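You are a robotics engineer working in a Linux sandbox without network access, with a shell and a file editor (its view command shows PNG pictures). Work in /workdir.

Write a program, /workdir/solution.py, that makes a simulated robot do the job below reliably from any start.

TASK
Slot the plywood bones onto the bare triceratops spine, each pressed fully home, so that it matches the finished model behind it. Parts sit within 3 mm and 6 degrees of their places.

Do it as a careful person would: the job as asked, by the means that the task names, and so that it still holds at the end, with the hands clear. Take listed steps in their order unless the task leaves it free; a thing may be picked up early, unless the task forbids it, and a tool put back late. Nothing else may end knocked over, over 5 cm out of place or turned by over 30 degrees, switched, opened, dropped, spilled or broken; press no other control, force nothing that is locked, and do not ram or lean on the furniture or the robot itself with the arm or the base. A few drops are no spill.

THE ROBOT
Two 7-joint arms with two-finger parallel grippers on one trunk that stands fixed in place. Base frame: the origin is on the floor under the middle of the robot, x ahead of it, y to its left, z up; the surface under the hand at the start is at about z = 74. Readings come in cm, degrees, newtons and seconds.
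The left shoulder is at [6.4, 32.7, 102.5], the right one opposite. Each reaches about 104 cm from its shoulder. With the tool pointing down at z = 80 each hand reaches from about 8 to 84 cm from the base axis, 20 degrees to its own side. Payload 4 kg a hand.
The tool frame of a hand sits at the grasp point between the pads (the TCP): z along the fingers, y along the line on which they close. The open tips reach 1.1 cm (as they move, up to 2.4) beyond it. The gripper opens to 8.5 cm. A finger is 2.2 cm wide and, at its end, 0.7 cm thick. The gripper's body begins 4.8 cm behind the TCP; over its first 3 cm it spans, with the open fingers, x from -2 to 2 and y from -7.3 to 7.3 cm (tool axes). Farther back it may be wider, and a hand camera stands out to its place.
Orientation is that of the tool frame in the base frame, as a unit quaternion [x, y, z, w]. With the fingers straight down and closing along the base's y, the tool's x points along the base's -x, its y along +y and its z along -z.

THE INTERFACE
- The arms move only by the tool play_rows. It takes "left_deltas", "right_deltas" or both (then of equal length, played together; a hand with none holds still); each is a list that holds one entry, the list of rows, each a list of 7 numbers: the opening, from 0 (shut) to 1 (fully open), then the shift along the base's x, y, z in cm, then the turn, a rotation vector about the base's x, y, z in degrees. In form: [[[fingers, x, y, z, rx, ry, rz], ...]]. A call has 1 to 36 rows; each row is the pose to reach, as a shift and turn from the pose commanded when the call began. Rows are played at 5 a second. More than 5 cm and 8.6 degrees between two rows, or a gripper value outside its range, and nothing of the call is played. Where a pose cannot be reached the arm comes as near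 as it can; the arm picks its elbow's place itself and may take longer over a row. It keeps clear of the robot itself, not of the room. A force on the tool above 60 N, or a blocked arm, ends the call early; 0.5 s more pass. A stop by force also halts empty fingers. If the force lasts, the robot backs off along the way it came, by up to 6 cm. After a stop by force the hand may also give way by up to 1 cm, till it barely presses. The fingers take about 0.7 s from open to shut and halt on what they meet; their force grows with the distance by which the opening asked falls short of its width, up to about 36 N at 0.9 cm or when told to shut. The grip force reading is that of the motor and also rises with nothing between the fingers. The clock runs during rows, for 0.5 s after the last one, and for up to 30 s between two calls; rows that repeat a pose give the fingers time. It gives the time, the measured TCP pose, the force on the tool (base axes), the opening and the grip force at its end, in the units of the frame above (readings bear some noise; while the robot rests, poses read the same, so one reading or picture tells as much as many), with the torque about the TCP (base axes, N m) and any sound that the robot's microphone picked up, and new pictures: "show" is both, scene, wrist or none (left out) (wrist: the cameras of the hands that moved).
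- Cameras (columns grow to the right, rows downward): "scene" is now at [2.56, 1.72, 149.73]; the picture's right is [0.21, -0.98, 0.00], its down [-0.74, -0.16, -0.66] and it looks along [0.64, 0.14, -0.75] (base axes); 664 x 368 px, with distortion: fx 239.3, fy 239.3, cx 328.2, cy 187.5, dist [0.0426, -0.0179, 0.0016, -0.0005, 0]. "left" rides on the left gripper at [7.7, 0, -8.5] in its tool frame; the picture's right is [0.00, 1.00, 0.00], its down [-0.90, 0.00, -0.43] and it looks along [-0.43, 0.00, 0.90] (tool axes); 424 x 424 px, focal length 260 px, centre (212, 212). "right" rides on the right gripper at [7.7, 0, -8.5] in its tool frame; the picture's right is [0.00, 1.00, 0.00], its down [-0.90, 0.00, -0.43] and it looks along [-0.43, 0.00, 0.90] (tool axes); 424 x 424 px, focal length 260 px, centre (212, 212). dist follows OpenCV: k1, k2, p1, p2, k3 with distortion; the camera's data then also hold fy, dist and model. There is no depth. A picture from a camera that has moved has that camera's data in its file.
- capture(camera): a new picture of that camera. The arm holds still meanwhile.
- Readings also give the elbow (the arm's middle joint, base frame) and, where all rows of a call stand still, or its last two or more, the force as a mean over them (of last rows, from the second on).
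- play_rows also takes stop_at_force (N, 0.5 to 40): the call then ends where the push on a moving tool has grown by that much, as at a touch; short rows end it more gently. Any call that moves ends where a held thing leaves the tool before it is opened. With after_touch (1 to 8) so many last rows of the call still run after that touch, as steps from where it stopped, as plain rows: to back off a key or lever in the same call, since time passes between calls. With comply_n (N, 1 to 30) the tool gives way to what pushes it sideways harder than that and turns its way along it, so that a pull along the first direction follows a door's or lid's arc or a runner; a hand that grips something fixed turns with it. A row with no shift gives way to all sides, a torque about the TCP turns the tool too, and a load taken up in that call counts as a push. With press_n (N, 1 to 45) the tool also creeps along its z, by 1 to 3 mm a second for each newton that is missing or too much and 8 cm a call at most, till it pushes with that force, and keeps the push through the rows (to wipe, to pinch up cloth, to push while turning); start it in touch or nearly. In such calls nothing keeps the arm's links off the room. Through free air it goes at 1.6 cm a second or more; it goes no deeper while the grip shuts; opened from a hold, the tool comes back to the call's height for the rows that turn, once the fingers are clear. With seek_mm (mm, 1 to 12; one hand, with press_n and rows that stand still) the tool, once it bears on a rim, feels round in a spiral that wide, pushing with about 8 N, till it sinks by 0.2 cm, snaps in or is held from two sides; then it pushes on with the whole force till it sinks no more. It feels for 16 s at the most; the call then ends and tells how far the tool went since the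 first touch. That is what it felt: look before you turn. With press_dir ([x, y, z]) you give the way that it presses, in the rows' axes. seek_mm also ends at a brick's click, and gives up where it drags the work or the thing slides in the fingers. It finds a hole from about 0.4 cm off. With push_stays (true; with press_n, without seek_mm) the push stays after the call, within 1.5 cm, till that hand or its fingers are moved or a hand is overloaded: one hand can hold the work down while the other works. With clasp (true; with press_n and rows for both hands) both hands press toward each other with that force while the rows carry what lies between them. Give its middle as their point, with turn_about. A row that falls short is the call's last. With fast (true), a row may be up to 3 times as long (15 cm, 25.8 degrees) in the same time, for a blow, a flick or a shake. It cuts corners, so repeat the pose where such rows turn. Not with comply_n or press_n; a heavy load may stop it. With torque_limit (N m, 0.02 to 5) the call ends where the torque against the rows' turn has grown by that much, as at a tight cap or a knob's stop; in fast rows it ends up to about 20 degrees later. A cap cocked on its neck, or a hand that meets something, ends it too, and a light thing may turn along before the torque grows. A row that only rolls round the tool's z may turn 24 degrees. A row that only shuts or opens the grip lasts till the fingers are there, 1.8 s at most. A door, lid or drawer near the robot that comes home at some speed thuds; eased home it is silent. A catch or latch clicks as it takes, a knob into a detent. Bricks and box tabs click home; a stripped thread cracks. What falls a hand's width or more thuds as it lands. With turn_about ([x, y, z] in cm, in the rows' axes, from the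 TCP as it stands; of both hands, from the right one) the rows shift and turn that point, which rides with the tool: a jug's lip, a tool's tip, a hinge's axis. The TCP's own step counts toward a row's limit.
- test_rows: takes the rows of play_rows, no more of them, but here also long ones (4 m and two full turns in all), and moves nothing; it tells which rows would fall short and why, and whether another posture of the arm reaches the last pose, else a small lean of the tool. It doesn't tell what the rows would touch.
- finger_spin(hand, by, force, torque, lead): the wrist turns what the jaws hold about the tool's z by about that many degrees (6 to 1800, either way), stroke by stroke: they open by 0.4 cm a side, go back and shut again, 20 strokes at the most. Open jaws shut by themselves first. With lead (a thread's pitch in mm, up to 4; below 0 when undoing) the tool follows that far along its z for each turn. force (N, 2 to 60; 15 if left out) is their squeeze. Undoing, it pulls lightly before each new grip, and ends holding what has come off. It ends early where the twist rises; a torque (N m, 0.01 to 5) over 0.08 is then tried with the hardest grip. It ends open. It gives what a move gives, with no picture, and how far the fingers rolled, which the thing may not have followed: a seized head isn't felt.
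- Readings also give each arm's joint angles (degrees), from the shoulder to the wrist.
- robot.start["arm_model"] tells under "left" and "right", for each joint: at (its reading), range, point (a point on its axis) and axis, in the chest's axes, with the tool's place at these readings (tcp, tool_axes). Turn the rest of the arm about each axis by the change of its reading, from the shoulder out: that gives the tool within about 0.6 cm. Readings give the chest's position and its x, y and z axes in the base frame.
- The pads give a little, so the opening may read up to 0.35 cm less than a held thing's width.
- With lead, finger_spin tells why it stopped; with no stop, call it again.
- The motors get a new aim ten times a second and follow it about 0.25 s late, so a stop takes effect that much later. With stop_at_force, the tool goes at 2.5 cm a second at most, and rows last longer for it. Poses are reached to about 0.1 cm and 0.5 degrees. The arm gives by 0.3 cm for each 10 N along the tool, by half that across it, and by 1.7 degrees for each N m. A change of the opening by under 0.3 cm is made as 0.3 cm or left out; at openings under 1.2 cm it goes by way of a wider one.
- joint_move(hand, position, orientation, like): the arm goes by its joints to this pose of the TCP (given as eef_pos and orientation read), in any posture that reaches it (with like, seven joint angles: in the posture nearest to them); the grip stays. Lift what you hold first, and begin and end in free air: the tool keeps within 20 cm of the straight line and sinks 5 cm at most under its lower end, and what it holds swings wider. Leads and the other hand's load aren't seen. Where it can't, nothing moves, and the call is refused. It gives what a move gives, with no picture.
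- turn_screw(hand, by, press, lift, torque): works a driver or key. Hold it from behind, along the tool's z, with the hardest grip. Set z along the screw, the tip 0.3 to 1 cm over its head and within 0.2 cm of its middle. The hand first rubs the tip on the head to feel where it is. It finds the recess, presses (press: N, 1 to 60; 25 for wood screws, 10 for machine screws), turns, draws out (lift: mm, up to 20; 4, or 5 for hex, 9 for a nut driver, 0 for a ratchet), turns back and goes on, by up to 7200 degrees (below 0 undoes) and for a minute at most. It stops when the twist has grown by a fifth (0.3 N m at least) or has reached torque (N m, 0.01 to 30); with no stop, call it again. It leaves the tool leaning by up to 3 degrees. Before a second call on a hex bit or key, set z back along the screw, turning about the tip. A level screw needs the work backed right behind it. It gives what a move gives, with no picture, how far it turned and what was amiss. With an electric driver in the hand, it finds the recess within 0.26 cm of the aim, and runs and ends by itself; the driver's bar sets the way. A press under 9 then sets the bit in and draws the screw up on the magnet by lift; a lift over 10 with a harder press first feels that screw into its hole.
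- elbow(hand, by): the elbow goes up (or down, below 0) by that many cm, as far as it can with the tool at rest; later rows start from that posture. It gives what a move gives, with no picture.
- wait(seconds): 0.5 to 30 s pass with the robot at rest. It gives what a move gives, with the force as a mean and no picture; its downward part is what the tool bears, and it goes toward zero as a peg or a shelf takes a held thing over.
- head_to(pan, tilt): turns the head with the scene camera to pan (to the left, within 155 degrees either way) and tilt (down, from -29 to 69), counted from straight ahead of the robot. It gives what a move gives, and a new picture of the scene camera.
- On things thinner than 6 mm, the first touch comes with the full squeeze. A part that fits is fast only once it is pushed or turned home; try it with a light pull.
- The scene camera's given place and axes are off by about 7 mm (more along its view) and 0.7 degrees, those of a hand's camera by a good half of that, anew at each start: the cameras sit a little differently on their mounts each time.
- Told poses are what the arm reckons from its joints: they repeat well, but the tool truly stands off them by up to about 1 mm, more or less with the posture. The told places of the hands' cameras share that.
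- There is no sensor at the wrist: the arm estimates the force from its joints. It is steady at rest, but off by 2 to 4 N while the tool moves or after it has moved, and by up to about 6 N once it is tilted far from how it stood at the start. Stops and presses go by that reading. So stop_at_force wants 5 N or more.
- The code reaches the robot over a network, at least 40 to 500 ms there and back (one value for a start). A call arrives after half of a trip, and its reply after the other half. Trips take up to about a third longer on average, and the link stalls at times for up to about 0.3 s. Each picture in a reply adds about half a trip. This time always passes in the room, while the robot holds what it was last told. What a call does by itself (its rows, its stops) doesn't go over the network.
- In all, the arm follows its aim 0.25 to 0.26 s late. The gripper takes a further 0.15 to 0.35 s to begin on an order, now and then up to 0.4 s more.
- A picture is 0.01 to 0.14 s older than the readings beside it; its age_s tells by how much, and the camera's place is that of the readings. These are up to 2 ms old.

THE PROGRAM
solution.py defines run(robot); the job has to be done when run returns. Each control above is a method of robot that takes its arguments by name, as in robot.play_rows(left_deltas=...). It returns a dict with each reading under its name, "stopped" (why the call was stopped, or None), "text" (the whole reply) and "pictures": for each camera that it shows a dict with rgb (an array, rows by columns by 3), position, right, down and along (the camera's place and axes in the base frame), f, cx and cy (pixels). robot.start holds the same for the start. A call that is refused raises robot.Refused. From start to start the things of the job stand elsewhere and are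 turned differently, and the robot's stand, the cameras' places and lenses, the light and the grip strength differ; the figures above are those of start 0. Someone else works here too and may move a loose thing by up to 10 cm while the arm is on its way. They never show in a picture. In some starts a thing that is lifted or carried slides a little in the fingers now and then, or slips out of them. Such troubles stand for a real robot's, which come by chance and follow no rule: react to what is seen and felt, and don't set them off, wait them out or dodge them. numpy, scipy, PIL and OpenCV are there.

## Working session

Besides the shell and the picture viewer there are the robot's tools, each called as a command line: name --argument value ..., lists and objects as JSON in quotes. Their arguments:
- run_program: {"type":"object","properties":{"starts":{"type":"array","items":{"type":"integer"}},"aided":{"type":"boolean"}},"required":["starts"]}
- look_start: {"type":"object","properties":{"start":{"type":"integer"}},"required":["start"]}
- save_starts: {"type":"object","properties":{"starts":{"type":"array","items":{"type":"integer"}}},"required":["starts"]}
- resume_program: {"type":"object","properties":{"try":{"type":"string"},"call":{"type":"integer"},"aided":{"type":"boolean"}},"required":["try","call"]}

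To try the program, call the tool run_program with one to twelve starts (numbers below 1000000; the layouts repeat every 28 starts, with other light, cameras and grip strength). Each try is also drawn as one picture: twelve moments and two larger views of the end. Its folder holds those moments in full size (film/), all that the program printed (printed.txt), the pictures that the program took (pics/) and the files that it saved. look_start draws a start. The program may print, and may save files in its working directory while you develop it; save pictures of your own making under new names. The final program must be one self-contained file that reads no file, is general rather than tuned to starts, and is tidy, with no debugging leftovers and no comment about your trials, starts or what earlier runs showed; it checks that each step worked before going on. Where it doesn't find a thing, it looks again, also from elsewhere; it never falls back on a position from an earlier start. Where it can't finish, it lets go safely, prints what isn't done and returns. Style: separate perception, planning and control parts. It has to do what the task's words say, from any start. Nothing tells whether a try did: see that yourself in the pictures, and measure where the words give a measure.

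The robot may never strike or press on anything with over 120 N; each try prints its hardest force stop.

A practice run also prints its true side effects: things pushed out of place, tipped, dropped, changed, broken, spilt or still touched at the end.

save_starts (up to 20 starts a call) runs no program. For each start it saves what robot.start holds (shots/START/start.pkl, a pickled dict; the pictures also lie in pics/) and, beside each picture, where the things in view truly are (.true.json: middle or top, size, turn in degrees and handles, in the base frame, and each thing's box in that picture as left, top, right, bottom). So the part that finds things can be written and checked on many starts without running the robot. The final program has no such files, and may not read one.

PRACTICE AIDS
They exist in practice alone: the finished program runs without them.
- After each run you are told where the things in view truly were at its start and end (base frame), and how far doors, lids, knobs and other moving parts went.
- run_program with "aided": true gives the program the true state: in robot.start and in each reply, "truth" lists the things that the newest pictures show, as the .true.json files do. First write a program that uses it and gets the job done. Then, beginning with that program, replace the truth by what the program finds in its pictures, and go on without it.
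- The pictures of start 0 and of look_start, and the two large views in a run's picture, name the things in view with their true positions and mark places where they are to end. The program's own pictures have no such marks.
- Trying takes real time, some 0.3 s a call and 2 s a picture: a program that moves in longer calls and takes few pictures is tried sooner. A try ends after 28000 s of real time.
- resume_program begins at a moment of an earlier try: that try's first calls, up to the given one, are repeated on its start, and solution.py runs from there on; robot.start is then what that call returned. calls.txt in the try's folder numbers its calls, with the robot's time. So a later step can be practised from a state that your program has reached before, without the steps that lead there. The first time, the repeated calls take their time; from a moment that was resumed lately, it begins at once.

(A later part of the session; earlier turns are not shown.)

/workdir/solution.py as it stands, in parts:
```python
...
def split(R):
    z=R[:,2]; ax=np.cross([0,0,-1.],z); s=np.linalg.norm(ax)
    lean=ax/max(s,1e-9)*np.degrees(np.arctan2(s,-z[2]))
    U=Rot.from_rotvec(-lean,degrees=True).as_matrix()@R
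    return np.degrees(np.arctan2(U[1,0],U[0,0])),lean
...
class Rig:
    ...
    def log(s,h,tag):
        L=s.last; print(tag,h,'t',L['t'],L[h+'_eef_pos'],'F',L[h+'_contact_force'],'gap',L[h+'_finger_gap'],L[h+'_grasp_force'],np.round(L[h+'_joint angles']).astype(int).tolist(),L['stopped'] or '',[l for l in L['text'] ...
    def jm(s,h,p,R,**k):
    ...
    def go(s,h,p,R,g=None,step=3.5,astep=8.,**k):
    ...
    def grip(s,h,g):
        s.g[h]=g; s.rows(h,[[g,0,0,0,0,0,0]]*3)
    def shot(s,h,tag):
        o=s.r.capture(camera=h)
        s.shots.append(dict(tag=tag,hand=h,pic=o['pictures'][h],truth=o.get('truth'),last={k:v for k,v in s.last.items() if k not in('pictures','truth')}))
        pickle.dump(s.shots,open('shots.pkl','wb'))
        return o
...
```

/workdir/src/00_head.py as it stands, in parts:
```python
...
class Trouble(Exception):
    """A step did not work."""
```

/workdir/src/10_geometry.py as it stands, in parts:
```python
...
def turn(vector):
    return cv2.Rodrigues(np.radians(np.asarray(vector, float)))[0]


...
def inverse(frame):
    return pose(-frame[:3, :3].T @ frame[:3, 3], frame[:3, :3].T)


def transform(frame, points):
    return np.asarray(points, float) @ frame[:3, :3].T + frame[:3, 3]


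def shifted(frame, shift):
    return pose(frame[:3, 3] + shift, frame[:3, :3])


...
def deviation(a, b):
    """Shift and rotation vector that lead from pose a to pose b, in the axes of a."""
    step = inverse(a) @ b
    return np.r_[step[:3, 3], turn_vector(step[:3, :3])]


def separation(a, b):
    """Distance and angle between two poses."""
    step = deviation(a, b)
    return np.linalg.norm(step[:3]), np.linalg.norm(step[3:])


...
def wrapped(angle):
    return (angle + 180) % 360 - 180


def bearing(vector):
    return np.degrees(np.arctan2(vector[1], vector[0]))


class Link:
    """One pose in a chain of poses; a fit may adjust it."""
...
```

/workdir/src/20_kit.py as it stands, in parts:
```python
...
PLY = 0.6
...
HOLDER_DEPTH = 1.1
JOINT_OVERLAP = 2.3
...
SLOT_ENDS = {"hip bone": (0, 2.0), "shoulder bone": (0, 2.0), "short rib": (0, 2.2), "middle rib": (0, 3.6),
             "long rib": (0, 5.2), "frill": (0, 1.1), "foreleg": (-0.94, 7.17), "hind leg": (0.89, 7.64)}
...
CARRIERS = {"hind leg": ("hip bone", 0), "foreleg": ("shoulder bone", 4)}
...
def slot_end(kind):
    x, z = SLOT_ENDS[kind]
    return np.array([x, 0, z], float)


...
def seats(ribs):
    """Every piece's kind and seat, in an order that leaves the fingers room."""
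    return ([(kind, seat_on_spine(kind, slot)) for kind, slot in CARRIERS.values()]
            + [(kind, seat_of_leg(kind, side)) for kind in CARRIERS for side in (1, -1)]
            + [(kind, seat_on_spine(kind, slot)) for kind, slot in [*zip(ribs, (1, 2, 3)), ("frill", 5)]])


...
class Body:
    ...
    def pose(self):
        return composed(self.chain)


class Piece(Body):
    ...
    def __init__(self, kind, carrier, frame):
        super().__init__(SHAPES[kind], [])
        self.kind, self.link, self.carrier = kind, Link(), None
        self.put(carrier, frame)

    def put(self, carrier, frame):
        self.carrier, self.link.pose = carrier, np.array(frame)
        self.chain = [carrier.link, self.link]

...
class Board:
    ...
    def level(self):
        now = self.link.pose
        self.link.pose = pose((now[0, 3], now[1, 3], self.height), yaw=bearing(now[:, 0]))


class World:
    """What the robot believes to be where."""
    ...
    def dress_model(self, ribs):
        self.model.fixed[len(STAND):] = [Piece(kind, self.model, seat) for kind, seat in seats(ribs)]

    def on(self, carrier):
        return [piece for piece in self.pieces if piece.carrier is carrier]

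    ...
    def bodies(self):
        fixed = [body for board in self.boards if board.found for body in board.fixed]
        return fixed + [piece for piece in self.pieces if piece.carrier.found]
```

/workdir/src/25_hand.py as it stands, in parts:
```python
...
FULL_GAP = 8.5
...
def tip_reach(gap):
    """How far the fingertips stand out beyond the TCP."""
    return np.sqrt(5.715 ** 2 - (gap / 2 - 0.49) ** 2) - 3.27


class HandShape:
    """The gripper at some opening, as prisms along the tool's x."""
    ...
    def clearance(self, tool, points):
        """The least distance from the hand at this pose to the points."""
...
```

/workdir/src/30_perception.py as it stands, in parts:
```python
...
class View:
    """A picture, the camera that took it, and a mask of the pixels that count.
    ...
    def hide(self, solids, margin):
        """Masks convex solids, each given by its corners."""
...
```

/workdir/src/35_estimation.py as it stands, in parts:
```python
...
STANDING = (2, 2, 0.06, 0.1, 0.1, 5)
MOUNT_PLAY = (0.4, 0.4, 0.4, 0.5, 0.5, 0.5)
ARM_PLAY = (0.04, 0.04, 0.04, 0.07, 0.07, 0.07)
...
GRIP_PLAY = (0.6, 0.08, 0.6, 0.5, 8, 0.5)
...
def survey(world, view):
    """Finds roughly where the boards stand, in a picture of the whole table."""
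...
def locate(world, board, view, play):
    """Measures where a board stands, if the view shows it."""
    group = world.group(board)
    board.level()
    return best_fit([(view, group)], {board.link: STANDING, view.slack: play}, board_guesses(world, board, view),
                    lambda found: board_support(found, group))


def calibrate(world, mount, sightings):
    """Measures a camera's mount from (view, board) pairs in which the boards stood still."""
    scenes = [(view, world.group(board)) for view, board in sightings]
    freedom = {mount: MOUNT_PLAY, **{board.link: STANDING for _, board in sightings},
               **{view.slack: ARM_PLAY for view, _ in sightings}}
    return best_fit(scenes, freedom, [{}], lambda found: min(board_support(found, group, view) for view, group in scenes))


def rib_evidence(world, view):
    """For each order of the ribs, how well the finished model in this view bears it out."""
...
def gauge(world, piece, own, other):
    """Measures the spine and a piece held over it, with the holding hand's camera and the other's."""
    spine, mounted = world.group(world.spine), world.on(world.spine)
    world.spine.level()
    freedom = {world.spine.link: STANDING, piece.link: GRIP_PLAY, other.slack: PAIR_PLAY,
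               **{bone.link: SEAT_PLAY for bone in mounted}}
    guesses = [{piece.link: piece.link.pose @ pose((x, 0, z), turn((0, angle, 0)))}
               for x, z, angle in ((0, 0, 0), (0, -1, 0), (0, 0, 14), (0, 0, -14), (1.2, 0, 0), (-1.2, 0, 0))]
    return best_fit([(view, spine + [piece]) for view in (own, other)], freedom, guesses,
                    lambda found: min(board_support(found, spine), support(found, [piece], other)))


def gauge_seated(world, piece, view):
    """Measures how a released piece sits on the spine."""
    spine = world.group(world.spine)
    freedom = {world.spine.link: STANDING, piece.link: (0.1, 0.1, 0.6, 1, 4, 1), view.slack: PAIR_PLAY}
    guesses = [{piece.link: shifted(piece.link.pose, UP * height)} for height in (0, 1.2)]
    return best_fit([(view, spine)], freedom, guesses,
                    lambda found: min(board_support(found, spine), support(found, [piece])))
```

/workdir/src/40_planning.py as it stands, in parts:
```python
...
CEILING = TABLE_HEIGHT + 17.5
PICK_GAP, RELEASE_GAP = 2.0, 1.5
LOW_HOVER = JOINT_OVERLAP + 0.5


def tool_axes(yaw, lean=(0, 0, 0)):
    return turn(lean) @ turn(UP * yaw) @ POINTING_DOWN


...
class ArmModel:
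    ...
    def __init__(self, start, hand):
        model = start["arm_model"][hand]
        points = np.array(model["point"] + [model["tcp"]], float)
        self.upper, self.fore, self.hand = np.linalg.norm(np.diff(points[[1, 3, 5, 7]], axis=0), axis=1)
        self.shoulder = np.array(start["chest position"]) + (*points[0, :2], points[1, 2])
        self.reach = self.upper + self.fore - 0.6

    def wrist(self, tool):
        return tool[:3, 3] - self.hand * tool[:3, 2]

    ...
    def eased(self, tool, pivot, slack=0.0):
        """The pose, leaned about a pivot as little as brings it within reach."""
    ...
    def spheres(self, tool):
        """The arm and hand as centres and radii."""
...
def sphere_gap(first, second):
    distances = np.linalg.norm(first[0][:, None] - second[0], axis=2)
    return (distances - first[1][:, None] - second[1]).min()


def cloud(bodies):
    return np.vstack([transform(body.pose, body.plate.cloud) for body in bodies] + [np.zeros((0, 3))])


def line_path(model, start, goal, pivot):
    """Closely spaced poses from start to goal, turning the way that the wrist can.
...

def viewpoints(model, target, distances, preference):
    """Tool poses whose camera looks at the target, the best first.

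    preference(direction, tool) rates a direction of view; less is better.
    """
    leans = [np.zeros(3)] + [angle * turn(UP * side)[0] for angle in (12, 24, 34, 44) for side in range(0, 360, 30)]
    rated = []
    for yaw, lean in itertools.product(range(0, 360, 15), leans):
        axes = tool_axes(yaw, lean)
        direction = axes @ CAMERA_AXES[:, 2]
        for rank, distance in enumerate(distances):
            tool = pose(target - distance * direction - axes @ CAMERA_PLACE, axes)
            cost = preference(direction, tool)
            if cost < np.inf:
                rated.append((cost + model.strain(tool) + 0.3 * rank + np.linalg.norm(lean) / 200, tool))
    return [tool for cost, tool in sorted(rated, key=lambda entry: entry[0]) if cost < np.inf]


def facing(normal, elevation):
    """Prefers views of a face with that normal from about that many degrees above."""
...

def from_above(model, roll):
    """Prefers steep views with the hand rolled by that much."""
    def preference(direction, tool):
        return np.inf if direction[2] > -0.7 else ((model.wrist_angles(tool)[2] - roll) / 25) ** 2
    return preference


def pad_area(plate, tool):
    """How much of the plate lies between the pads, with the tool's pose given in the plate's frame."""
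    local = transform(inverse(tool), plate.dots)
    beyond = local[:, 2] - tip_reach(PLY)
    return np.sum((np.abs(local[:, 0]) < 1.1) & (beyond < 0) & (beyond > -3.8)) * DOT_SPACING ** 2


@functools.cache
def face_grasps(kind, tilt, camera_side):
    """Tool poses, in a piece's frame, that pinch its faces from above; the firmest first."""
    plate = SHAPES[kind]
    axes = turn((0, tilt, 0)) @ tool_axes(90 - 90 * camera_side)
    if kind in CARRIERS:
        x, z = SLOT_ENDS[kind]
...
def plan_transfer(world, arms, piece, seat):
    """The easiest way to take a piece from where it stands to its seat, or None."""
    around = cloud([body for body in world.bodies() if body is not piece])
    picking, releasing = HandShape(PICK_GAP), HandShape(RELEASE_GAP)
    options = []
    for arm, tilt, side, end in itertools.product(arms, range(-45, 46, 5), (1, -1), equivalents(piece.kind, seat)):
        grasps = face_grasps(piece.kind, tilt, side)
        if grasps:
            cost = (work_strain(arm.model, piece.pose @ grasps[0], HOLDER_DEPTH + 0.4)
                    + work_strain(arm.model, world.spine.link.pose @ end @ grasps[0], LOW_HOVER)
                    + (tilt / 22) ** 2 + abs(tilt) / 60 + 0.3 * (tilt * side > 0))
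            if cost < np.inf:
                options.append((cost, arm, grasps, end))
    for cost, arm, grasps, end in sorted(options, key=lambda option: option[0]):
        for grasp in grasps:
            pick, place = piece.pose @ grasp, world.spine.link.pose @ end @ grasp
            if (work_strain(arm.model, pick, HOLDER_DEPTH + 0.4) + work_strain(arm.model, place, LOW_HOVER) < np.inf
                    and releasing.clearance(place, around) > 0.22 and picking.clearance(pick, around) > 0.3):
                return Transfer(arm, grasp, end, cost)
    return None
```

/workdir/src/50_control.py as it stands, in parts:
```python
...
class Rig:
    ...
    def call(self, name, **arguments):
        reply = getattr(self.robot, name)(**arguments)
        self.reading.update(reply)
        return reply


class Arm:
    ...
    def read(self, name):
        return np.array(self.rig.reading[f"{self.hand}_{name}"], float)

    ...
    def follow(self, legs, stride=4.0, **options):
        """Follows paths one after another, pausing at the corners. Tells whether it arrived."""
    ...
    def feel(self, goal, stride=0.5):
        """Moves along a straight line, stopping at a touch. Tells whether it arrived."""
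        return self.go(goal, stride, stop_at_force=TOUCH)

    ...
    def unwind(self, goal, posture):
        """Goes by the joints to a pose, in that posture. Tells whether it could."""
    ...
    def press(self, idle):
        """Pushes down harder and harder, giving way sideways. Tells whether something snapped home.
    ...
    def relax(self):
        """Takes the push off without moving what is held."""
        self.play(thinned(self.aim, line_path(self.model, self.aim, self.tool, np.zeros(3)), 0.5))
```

```bash
cd /workdir && python3 - <<'E'
p='/workdir/src/40_planning.py'; s=open(p).read()
s=s.replace('''        self.reach = self.upper + self.fore - 0.6
''','''        self.reach = self.upper + self.fore - 0.6
        outward = np.copysign(PARK_POSTURE[0], self.shoulder[1])
        self.park = pose(self.shoulder + turn(UP * outward) @ (35, 0, 2.5), tool_axes(outward))
''')
s=s.replace('''LOW_HOVER = JOINT_OVERLAP + 0.5
''','''LOW_HOVER = JOINT_OVERLAP + 0.5
PARK_POSTURE = (-33, 5, 0, 100, 0, 75, 0)
ARM_CLEARANCE = 2.5
''')
s=s.replace('''def viewpoints(model, target, distances, preference):''','''def load_points(world, arm):
    """The corners of what a hand holds, in the tool's frame; the fingertips if it is empty."""
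    return np.vstack([UP * tip_reach(PLY)] + [transform(piece.link.pose, piece.plate.points) for piece in world.on(arm)])


def raised(world, arm, tool, ceiling=CEILING):
    """The pose straight above this one at which the hand and its load clear everything."""
    load = load_points(world, arm)
    lowest = min(hand_shape(arm.gap).lowest(tool), transform(tool, load)[:, 2].min())
    tool = shifted(tool, UP * max(ceiling - lowest, 0))
    return arm.model.eased(tool, transform(tool, far_end(load)))


def far_end(load):
    return load[load[:, 2] > load[:, 2].max() - 1].mean(0)


def route(world, arm, start, goal):
    """Paths up from the start, across, and down to the goal or to the ceiling over it."""
    pivot, shape = far_end(load_points(world, arm)), hand_shape(arm.gap)
    tall = cloud(world.model.fixed if world.model.found else [])
    for ceiling in CEILING + np.array([0, 5, 10]):
        stops = [start, raised(world, arm, start, ceiling), raised(world, arm, goal, ceiling), raised(world, arm, goal)]
        legs = [line_path(arm.model, a, b, pivot) for a, b in zip(stops, stops[1:]) if max(separation(a, b)) > 0.02]
        if all(shape.clearance(tool, tall) > 2 for tool in sum(legs, [])[::3]):
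            break
    return legs


def passes(model, poses, obstacles):
    """Whether an arm keeps clear of other arms' spheres at these poses."""
    return all(sphere_gap(model.spheres(tool), spheres) > ARM_CLEARANCE for tool in poses[::-3] for spheres in obstacles)


def vantage(world, arm, target, distances, preference, obstacles=()):
    """The best viewpoint that an arm can get to and away from, or None."""
    things = cloud([body for body in world.bodies() if body not in world.on(arm)])
    shape = hand_shape(arm.gap)
    free = (tool for tool in viewpoints(arm.model, target, distances, preference)
            if shape.lowest(tool) >= CEILING and passes(arm.model, [tool], obstacles) and shape.clearance(tool, things) > 2.5)
    for tool in itertools.islice(free, 25):
        there_and_back = route(world, arm, arm.aim, tool) + route(world, arm, tool, arm.model.park)
        if passes(arm.model, sum(there_and_back, []), obstacles):
            return tool
    return None


def viewpoints(model, target, distances, preference):''')
s=s.replace("picking, releasing = HandShape(PICK_GAP), HandShape(RELEASE_GAP)","picking, releasing = hand_shape(PICK_GAP), hand_shape(RELEASE_GAP)")
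open(p,'w').write(s)
p='/workdir/src/25_hand.py'; s=open(p).read()
s+='''

@functools.cache
def hand_shape(gap):
    return HandShape(max(gap, PLY))
'''
open(p,'w').write(s)
p='/workdir/src/20_kit.py'; s=open(p).read()
s=s.replace('''        self.kind, self.link, self.carrier = kind, Link(), None
''','''        self.kind, self.link, self.carrier, self.seat = kind, Link(), None, None
''')
open(p,'w').write(s)
p='/workdir/src/35_estimation.py'; s=open(p).read()
s=s.replace('''    world.spine.level()
    freedom = {world.spine.link: STANDING, piece.link: GRIP_PLAY''','''    world.spine.level()
    for bone in mounted:
        bone.link.pose = bone.seat
    freedom = {world.spine.link: STANDING, piece.link: GRIP_PLAY''')
open(p,'w').write(s)
E
cat > src/60_job.py <<'E'
# ======================================================================================
# The job
# ======================================================================================

CUBE = np.array(list(itertools.product((-1, 1), repeat=3)))


class Job:
    def __init__(self, robot):
        self.rig, self.world = Rig(robot), World()
        self.arms = [Arm(self.rig, hand) for hand in HANDS]

    def partner(self, arm):
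        return self.arms[1 - self.arms.index(arm)]

    # ---- getting about

    def travel(self, arm, goal):
        """Takes a hand over everything to a pose, or to the ceiling over it."""
        other = self.partner(arm)
        legs = route(self.world, arm, arm.aim, goal)
        if not passes(arm.model, sum(legs, []), [other.model.spheres(other.aim)]) and not self.world.on(other):
            other.follow(route(self.world, other, other.aim, other.model.park))
        if legs and not arm.follow(legs, 3.0 if self.world.on(arm) else 4.5):
            raise Trouble(f"the {arm.hand} arm did not get to its goal")

    def park(self, arm):
        self.travel(arm, arm.model.park)

    def straighten(self, arm):
        """Parks an arm in the posture that the plans count on."""
        if not arm.unwind(arm.model.park, PARK_POSTURE):
            self.park(arm)
            arm.unwind(arm.model.park, PARK_POSTURE)

    # ---- looking

    def look(self, arm):
        view, other = View(arm.picture(), arm.mount), self.partner(arm)
        own = hand_shape(arm.gap)
        view.hide(transform(arm.link.pose, own.corners[:own.seen_by_own_camera]), 4 if arm.calibrated else 14)
        view.hide(transform(other.link.pose, hand_shape(other.gap).corners), 3)
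        centres, radii = other.model.spheres(other.link.pose)
        view.hide(centres[:13, None] + 0.8 * radii[:13, None, None] * CUBE, 0)
        return view

    def overview(self):
        """Finds the boards that are not known, with the head camera."""
        for pan, tilt in ((0, 50), (15, 42), (-15, 42)):
            picture = self.rig.call("head_to", pan=pan, tilt=tilt)["pictures"]["scene"]
            survey(self.world, View(picture, Link()))
            if all(board.found for board in self.world.boards):
                return
        raise Trouble("not found: " + ", ".join(board.name for board in self.world.boards if not board.found))

    def visit(self, arm, board, preference, distances=(30, 35, 40)):
        """Looks at a board from a viewpoint of that kind and measures it. Returns the view, or None."""
        arm.gap = FULL_GAP
        target = board.link.pose[:3, 3] + UP * (3 if board in self.world.holders else 7)
        tool = vantage(self.world, arm, target, distances, preference)
        if tool is None:
            return None
        self.travel(arm, tool)
        view = self.look(arm)
        return view if locate(self.world, board, view, ARM_PLAY if arm.calibrated else MOUNT_PLAY) else None

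    def find(self, arm, board):
        """Looks for a board from several sides, and then over the whole table."""
        for attempt in range(3):
            for roll in (-60, 60):
                if self.visit(arm, board, from_above(arm.model, roll), (34, 40)):
                    return
            for each in self.arms:
                if not self.world.on(each):
                    self.park(each)
            board.found = False
            self.overview()
        raise Trouble(f"the {board.name} is not to be seen")

    def prepare(self, arm):
        """Measures how a hand's camera sits on its mount."""
        spine = self.world.spine
        holder = min(self.world.holders, key=lambda board: np.linalg.norm(board.link.pose[:3, 3] - arm.model.shoulder))
        for attempt in range(3):
            sightings = []
            for board, roll in ((holder, -70), (holder, 70), (spine, 20), (spine, None)):
                preference = facing(spine.link.pose[:3, 1], 40) if roll is None else from_above(arm.model, roll)
                view = self.visit(arm, board, preference)
                if view:
                    sightings.append((view, board))
                elif roll is not None:
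                    self.find(arm, board)
            if len(sightings) >= 3 and calibrate(self.world, arm.mount, sightings):
                arm.calibrated = True
                return
        raise Trouble(f"the {arm.hand} camera's pictures do not agree")

    def read_model(self):
        """The order of the ribs on the finished model, from tail to head."""
        model, totals = self.world.model, {}
        for arm, elevation in itertools.product(self.arms[::-1], (24, 36)):
            view = self.visit(arm, model, facing(model.link.pose[:3, 1], elevation), (30, 36, 42, 50))
            if view:
                for ribs, evidence in rib_evidence(self.world, view).items():
                    totals[ribs] = totals.get(ribs, 0) + evidence
                best, second = sorted(totals, key=totals.get)[:-3:-1]
                self.world.dress_model(best)
                if totals[best] - totals[second] > 12:
                    return best
        if not totals:
            raise Trouble("the finished model is not to be seen")
        return best

    # ---- taking a piece

    def choose(self, kind, seat):
        world = self.world
        plans = [(plan_transfer(world, self.arms, piece, seat), piece) for piece in world.pieces
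                 if piece.kind == kind and piece.carrier in world.holders]
        plans = [(plan, piece) for plan, piece in plans if plan]
        if not plans:
            raise Trouble(f"no way to take the {kind} to its place")
        return min(plans, key=lambda entry: entry[0].cost)

    def approach(self, kind, seat):
        """Brings a hand over a piece of that kind, and checks from there where the piece stands."""
        plan, piece = self.choose(kind, seat)
        for attempt in range(5):
            arm, holder, was = plan.arm, piece.carrier, piece.pose
            arm.gap = FULL_GAP
            self.travel(arm, shifted(was @ plan.grasp, UP * 12))
            if not locate(self.world, holder, self.look(arm), ARM_PLAY):
                self.find(arm, holder)
            elif separation(was, piece.pose)[0] < 1:
                return plan, piece
            plan, piece = self.choose(kind, seat)
        raise Trouble(f"the {kind} does not stay where it is")

    def pick(self, arm, piece, grasp):
        tool = piece.pose @ grasp
        arm.gap = PICK_GAP
        self.travel(arm, tool)
        arm.grip(PICK_GAP)
        if arm.feel(tool):
            arm.grip(0)
            if arm.holding:
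                piece.put(arm, inverse(grasp))
                arm.go(shifted(tool, UP * (HOLDER_DEPTH + 0.4)), 0.5)
                return
            arm.grip(PICK_GAP)
        self.travel(arm, arm.aim)
        raise Trouble(f"missed the {piece.kind}")

    # ---- putting it on the spine

    def home(self, piece):
        """The tool's pose when the piece that it holds is home."""
        seat = piece.seat
        if piece.kind in CARRIERS:
            bone = next(bone for bone in self.world.on(self.world.spine) if bone.kind == CARRIERS[piece.kind][0])
            seat = bone.link.pose @ inverse(bone.seat) @ seat
        return self.world.spine.link.pose @ seat @ inverse(piece.link.pose)

    def watch(self, arm, piece):
        """Brings the other hand to where it sees the held piece over its place."""
        other, home = self.partner(arm), self.home(piece)
        seated = home @ piece.link.pose
        target = transform(seated, slot_end(piece.kind)) + UP * 2.5
        obstacles = [arm.model.spheres(tool) for tool in (arm.aim, home)]
        other.gap = FULL_GAP
        for preference, distances in ((facing(seated[:3, 1], 28), (26, 31, 36)), (anywhere, (30, 38, 46))):
            tool = vantage(self.world, other, target, distances, preference, obstacles)
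            if tool is not None:
                return self.travel(other, tool)
        raise Trouble("no view of the place")

    def measure(self, arm, piece):
        """Measures the held piece and the spine."""
        if not arm.holding:
            raise Trouble(f"the {piece.kind} slipped out")
        own, other = self.look(arm), self.look(self.partner(arm))
        if not gauge(self.world, piece, own, other):
            found = any(locate(self.world, self.world.spine, view, ARM_PLAY) for view in (other, own))
            if not found or not gauge(self.world, piece, own, other):
                raise Trouble(f"the {piece.kind} and its place are not both to be seen")

    def hover(self, arm, piece):
        """Lowers a held piece to just over its slot."""
        aside = np.zeros(3)
        if piece.kind in CARRIERS:
            aside = -0.6 * np.sign(SLOT_ENDS[piece.kind][0]) * self.world.spine.link.pose[:3, 0]
        for attempt in range(4):
            was = self.home(piece)
            self.travel(arm, shifted(was, aside))
            self.watch(arm, piece)
            self.measure(arm, piece)
            if separation(was, self.home(piece))[0] < 2:
                break
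        self.travel(arm, shifted(self.home(piece), aside))
        goal = shifted(self.home(piece), aside + UP * LOW_HOVER)
        if not arm.follow([line_path(arm.model, arm.aim, goal, far_end(load_points(self.world, arm)))], 0.5,
                          stop_at_force=TOUCH):
            raise Trouble(f"the {piece.kind} met something on its way down")

    def insert(self, arm, piece):
        """Feeds a hovering piece into its slot and presses it home."""
        for attempt in range(4):
            for look in range(3):
                was = self.home(piece)
                self.measure(arm, piece)
                arm.feel(shifted(self.home(piece), UP * LOW_HOVER))
                if separation(was, self.home(piece))[0] < 0.3:
                    break
            home, idle = self.home(piece), arm.read("contact_force")
            arm.feel(home, 0.2)
            if arm.tool[2, 3] - home[2, 3] < 0.5:
                snapped = "snap" in self.rig.reading["text"] or arm.press(idle)
                arm.relax()
                return snapped
            arm.go(shifted(arm.tool, UP * (home[2, 3] + LOW_HOVER - arm.tool[2, 3])), 0.5)
        raise Trouble(f"the {piece.kind} does not go into its slot")

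    def release(self, arm, piece):
        arm.grip(RELEASE_GAP)
        piece.put(self.world.spine, piece.seat)
        arm.go(shifted(arm.aim, UP * LOW_HOVER), 0.8)
        self.travel(arm, arm.aim)

    def is_home(self, arm, piece):
        if not gauge_seated(self.world, piece, self.look(arm)):
            return False
        distance, angle = separation(piece.link.pose, piece.seat)
        return distance < 0.2 and angle < 4

    def assemble(self, kind, seat):
        plan, piece = self.approach(kind, seat)
        arm, piece.seat = plan.arm, plan.seat
        self.pick(arm, piece, plan.grasp)
        self.hover(arm, piece)
        self.insert(arm, piece)
        self.release(arm, piece)
        if not self.is_home(self.partner(arm), piece):
            raise Trouble(f"the {kind} is not home")

    def run(self):
        for arm in self.arms:
            self.straighten(arm)
        self.overview()
        for arm in self.arms:
            self.prepare(arm)
        for kind, seat in seats(self.read_model()):
            try:
                self.assemble(kind, seat)
            except Trouble as trouble:
                print("Not done:", trouble)
                if any(self.world.on(arm) for arm in self.arms):
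                    return
        for arm in self.arms:
            self.park(arm)


def run(robot):
    Job(robot).run()
E
python3 - <<'E'
p='/workdir/src/40_planning.py'; s=open(p).read()
s=s.replace('''def from_above(model, roll):''','''def anywhere(direction, _):
    """Prefers flat views, from any side."""
    return 3 * direction[2] ** 2


def from_above(model, roll):''')
open(p,'w').write(s)
E
cat > dev/debug.py <<'E'


# ---------------------------------------------------------------- development logging
import pickle as _pickle, time as _time, traceback as _tb
np.set_printoptions(suppress=True, linewidth=220, precision=2)
_LOG = []
_STATE = {"depth": 0, "truth": {}, "n": 0, "job": None}


def _say(*a):
    print("  " * _STATE["depth"] + " ".join(str(x) for x in a), flush=True)


def _name(x):
    for k in ("hand", "kind", "name"):
        if isinstance(getattr(x, k, None), str):
            return getattr(x, k)
    if isinstance(x, np.ndarray) and x.shape == (4, 4):
        return str(x[:3, 3].round(1))
    return x if isinstance(x, (str, int, float, bool, type(None))) else ""


def _wrap(owner, name, after=None):
    get = owner.__getitem__ if isinstance(owner, dict) else lambda n: getattr(owner, n)
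    try:
        f = get(name)
    except (KeyError, AttributeError):
        return

    def g(*a, **k):
        _say(">", name, *[_name(x) for x in a])
        _STATE["depth"] += 1
        t = _time.process_time()
        try:
            r = f(*a, **k)
            if after:
                after(r, *a)
            if isinstance(r, (bool, np.bool_)) or _time.process_time() - t > 3:
                _say("=", _name(r), f"cpu {_time.process_time() - t:.1f}")
            return r
        except Trouble as e:
            _say("TROUBLE", e)
            raise
        finally:
            _STATE["depth"] -= 1
    if isinstance(owner, dict):
        owner[name] = g
    else:
        setattr(owner, name, g)


_call = Rig.call


def _logged_call(self, name, **k):
    try:
        r = _call(self, name, **k)
    except self.robot.Refused as e:
        _LOG.append((name, k, "refused " + str(e)))
        _say("REFUSED", name, e)
        raise
    _LOG.append((name, k, r))
    _STATE["n"] += 1
    for t in r.get("truth") or []:
        _STATE["truth"].setdefault(t["name"], []).append(t)
    _STATE["now"] = r.get("truth") or _STATE.get("now")
    heard = [l for l in r["text"].split("\n") if "heard" in l]
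    if name in ("play_rows", "joint_move", "wait"):
        hands = [h for h in HANDS if h + "_deltas" in k or k.get("hand") == h]
        for h in hands:
            n = len(k.get(h + "_deltas", [[]])[0])
            _say(f"#{_STATE['n']} t{r['t']:.0f} {h[0]} {n}r", np.array(r[h + "_eef_pos"]), "F", np.array(r[h + "_contact_force"]), "gap", r[h + "_finger_gap"],
                 np.round(r[h + "_joint angles"]).astype(int).tolist(), "STOP " + str(r["stopped"]) if r["stopped"] else "", *heard)
    else:
        _say(f"#{_STATE['n']} {name}", k if name != "test_rows" else r["text"], *heard)
    return r


Rig.call = _logged_call
_best_fit = best_fit


def best_fit(scenes, freedom, guesses, rate, reaches=WIDE_STEPS):
    ratings = []

    def rated(found):
        ratings.append(rate(found))
        return ratings[-1]
    r = _best_fit(scenes, freedom, guesses, rated, reaches)
    _say("fit", np.round(ratings, 2), "slack", *[deviation(np.eye(4), v.slack.pose) for v, _ in scenes if v.slack in freedom])
    _STATE["scenes"] = scenes
    if _STATE.get("hook"):
        _STATE["hook"](scenes, ratings)
    return r


def _board(b):
    p = b.link.pose
    c = transform(p, (-0.575, 0, 0)) if b.name in ("spine", "finished model") else p[:3, 3]
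    true = [t for t in _STATE.get("now") or [] if t["name"].endswith(b.name)]
    extra = ("ERR", c[:2] - true[0]["centre"][:2], round(wrapped(bearing(p[:, 0]) - true[0]["yaw"]), 1)) if true else ()
    _say(b.name, c, round(bearing(p[:, 0]), 1), *extra)


def _after_gauge(r, world, piece, own, other):
    _board(world.spine)
    job = _STATE["job"]
    _say("grip", deviation(_STATE["grip"], piece.link.pose), "mounted", *[deviation(b.seat, b.link.pose)[3:].round(1) for b in world.on(world.spine)[:2]])
    _say("piece off seat", deviation(job.home(piece) @ piece.link.pose @ pose(slot_end(piece.kind)), piece.pose @ pose(slot_end(piece.kind))))


def _after_pick(r, job, arm, piece, grasp):
    _STATE["grip"] = piece.link.pose.copy()
    _say("tilt", round(np.degrees(np.arccos(-grasp[2, 2]))), "tool in piece", grasp[:3, 3], "pad", round(pad_area(piece.plate, grasp), 1))


_G = globals()
_wrap(_G, "locate", lambda r, w, b, *a: _board(b))
_wrap(_G, "survey", lambda r, w, v: [_board(b) for b in w.boards])
_wrap(_G, "calibrate", lambda r, w, m, s: (_say("mount", deviation(np.eye(4), m.pose)), [_board(b) for b in {b for _, b in s}]))
_wrap(_G, "rib_evidence", lambda r, *a: _say({"".join(x[0] for x in k): round(v) for k, v in r.items()}))
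_wrap(_G, "gauge", _after_gauge)
_wrap(_G, "gauge_seated", lambda r, w, p, v: _say("seated", deviation(p.seat, p.link.pose)))
_wrap(Job, "pick", _after_pick)
for _n in [n for n in vars(Job) if not n.startswith("_") and n not in ("pick", "run", "partner", "home", "look", "travel")]:
    _wrap(Job, _n)
_wrap(Arm, "press")


def run(robot):
    job = _STATE["job"] = Job(robot)
    _STATE["now"] = robot.start.get("truth")
    try:
        job.run()
    except Exception:
        print(_tb.format_exc())
    finally:
        print("CPU", round(_time.process_time()), "calls", _STATE["n"], "t", job.rig.reading["t"])
        if not _STATE.get("replay"):
            _pickle.dump((robot.start, _LOG), open("log.pkl", "wb"))
E
cat > dev/build.py <<'E'
import glob,sys
parts=[open(f).read().strip('\n') for f in sorted(glob.glob('/workdir/src/*.py'))]
s='\n\n\n'.join(parts)+'\n'
if 'final' not in sys.argv:
    s+=open('/workdir/dev/debug.py').read()
    for f in sys.argv[1:]: s+='\n'+open(f).read()
open('/workdir/solution.py','w').write(s)
compile(s,'solution.py','exec'); print(len(s.split('\n')),'lines')
E
python3 dev/build.py
```

```text
1625 lines
```

run_program --starts '[12]' --aided true

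```text
start 12: the program ran to its end; ended at 441 s after 165 calls; force stops 0; side effects: dino fore is still touched; picture: runs/008_start12/film.png
truly, at the start (base frame, cm): dinosaur spine middle [51.2, 2.2, 80.8], turned -135.0 degrees; middle rib middle [45.9, 42.3, 78.1], turned -158.0 degrees; long rib middle [49.7, 44.6, 78.9], turned -158.0 degrees; short rib middle [41.8, 40.6, 77.4], turned -158.0 degrees; brown hip bone middle [53.2, 35.7, 77.3], turned -158.0 degrees; green hind leg middle [63.9, -25.4, 79.6], turned -78.0 degrees; green hind leg middle [65.6, -33.2, 79.6], turned -78.0 degrees; yellow shoulder bone middle [49.2, 34.1, 77.3], turned -158.0 degrees; blue foreleg middle [59.0, -26.5, 79.3], turned -78.0 degrees; blue foreleg middle [60.7, -34.3, 79.3], turned -78.0 degrees; orange frill middle [45.3, 32.0, 77.7], turned -158.0 degrees; bone holder middle [47.7, 37.8, 74.9], turned -68.0 degrees; leg holder middle [62.3, -29.8, 74.9], turned -78.0 degrees
truly, at the end (base frame, cm): dinosaur spine middle [51.2, 2.2, 80.8], turned -135.0 degrees; middle rib middle [45.8, 42.2, 78.1], turned -158.0 degrees; long rib middle [49.7, 44.5, 78.9], turned -158.0 degrees; short rib middle [41.8, 40.6, 77.4], turned -158.0 degrees; brown hip bone middle [55.7, 6.7, 86.1], turned -135.0 degrees; green hind leg middle [58.8, 4.8, 81.8], turned -135.0 degrees; green hind leg middle [53.9, 9.8, 81.8], turned -135.0 degrees; yellow shoulder bone middle [47.8, -1.2, 85.6], turned -135.0 degrees; blue foreleg middle [49.5, -4.3, 81.4], turned -135.0 degrees; blue foreleg middle [44.3, 0.2, 96.1], turned -135.0 degrees; orange frill middle [45.2, 32.0, 77.7], turned -158.0 degrees; bone holder middle [47.6, 37.8, 74.9], turned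 -68.0 degrees; leg holder middle [62.3, -29.8, 74.9], turned -77.0 degrees; finished model middle [90.7, 4.2, 90.6], turned -115.0 degrees
5  0.2 -0.3] gap 0.6 [20, 39, -21, 86, 16, 58, -1] 
    #149 t405 r 6r [48.82 -4.95 85.01] F [-1.5  0.   2.8] gap 0.6 [21, 41, -20, 88, 16, 54, -2] 
    > press right 
      #150 t406 r 3r [48.81 -4.95 84.99] F [-3.3 -1.5  8.5] gap 0.6 [21, 41, -20, 88, 16, 54, -2] 
      #151 t408 r 3r [48.81 -4.96 84.98] F [-4.9 -2.7 13.8] gap 0.6 [21, 41, -20, 88, 16, 54, -2] 
      #152 t409 r 3r [48.85 -4.97 84.86] F [-4.5 -3.  18.5] gap 0.6 [21, 41, -20, 89, 16, 53, -2]  heard: snap
      = True cpu 0.0
    #153 t411 r 2r [48.85 -4.97 84.88] F [-1.   0.9  2. ] gap 0.6 [21, 41, -20, 88, 16, 53, -2] 
    = True cpu 1.7
  > release  right foreleg
    #154 t412 r 3r [48.85 -4.97 84.89] F [-1.1  0.6  0.6] gap 1.47 [21, 41, -20, 89, 16, 53, -2] 
    #155 t414 r 6r [48.9  -4.96 87.66] F [ 1.   0.5 -0.6] gap 1.47 [20, 39, -21, 87, 15, 57, -1] 
    #156 t416 r 4r [48.85 -4.98 93.99] F [-1.1 -0.4 -0.1] gap 1.47 [20, 34, -22, 81, 13, 66, 1] 
  > is_home  left foreleg
    #157 capture {'camera': 'left'}
    > gauge_seated  foreleg 
      fit [0.56 0.08] slack [ 0.   -0.    0.    0.02  0.02  0.01]
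      seated [-0.    0.   -0.07  0.05 -0.01  0.01]
      = True cpu 1.8
    =  cpu 1.9
  = None cpu 6.1
> assemble  foreleg [ 5.1 -3.5  2.9]
  > approach  foreleg [ 5.1 -3.5  2.9]
    > choose  foreleg [ 5.1 -3.5  2.9]
    #158 t422 r 11r [ 60.96 -35.17  94.75] F [ 0.2  0.3 -0.1] gap 8.52 [-20, 42, -35, 71, 24, 74, 89] 
    #159 capture {'camera': 'right'}
    > locate  leg holder  
      fit [0.75] slack [ 0.  0. -0. -0. -0. -0.]
      leg holder [ 62.27 -29.69  74.  ] -77.1 ERR [-0.03  0.11] -0.1
      = True cpu 0.3
  > pick  right foreleg [1. 0. 8.]
    #160 t424 r 3r [ 60.97 -35.21  93.98] F [1.1 0.1 0.8] gap 2.01 [-20, 42, -35, 72, 24, 73, 88] 
    #161 t425 r 3r [ 60.97 -35.2   94.  ] F [1.2 0.1 0.8] gap 2.01 [-20, 42, -35, 72, 24, 73, 88] 
    #162 t431 r 17r [ 60.96 -35.18  82.72] F [0.7 0.6 0.7] gap 1.95 [-19, 49, -32, 81, 28, 58, 85] 
    #163 t433 r 3r [ 60.97 -35.18  82.74] F [0.7 0.6 0.7] gap 0.6 [-19, 49, -32, 81, 28, 58, 85] 
    #164 t435 r 4r [ 60.97 -35.15  84.23] F [0.7 0.4 1.1] gap 0.6 [-20, 48, -32, 80, 27, 60, 85] 
    tilt 0 tool in piece [1.01 0.   8.01] pad 4.1
  > hover  right foreleg
    #165 t441 r 27r [43.55 -0.45 99.54] F [ 1.1 -0.1 -0.3] gap 0.6 [25, 30, -25, 79, 13, 74, -6] 
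    > watch  right foreleg
      TROUBLE no view of the place
    TROUBLE no view of the place
  TROUBLE no view of the place
Not done: no view of the place
CPU 73 calls 165 t 441.0
```

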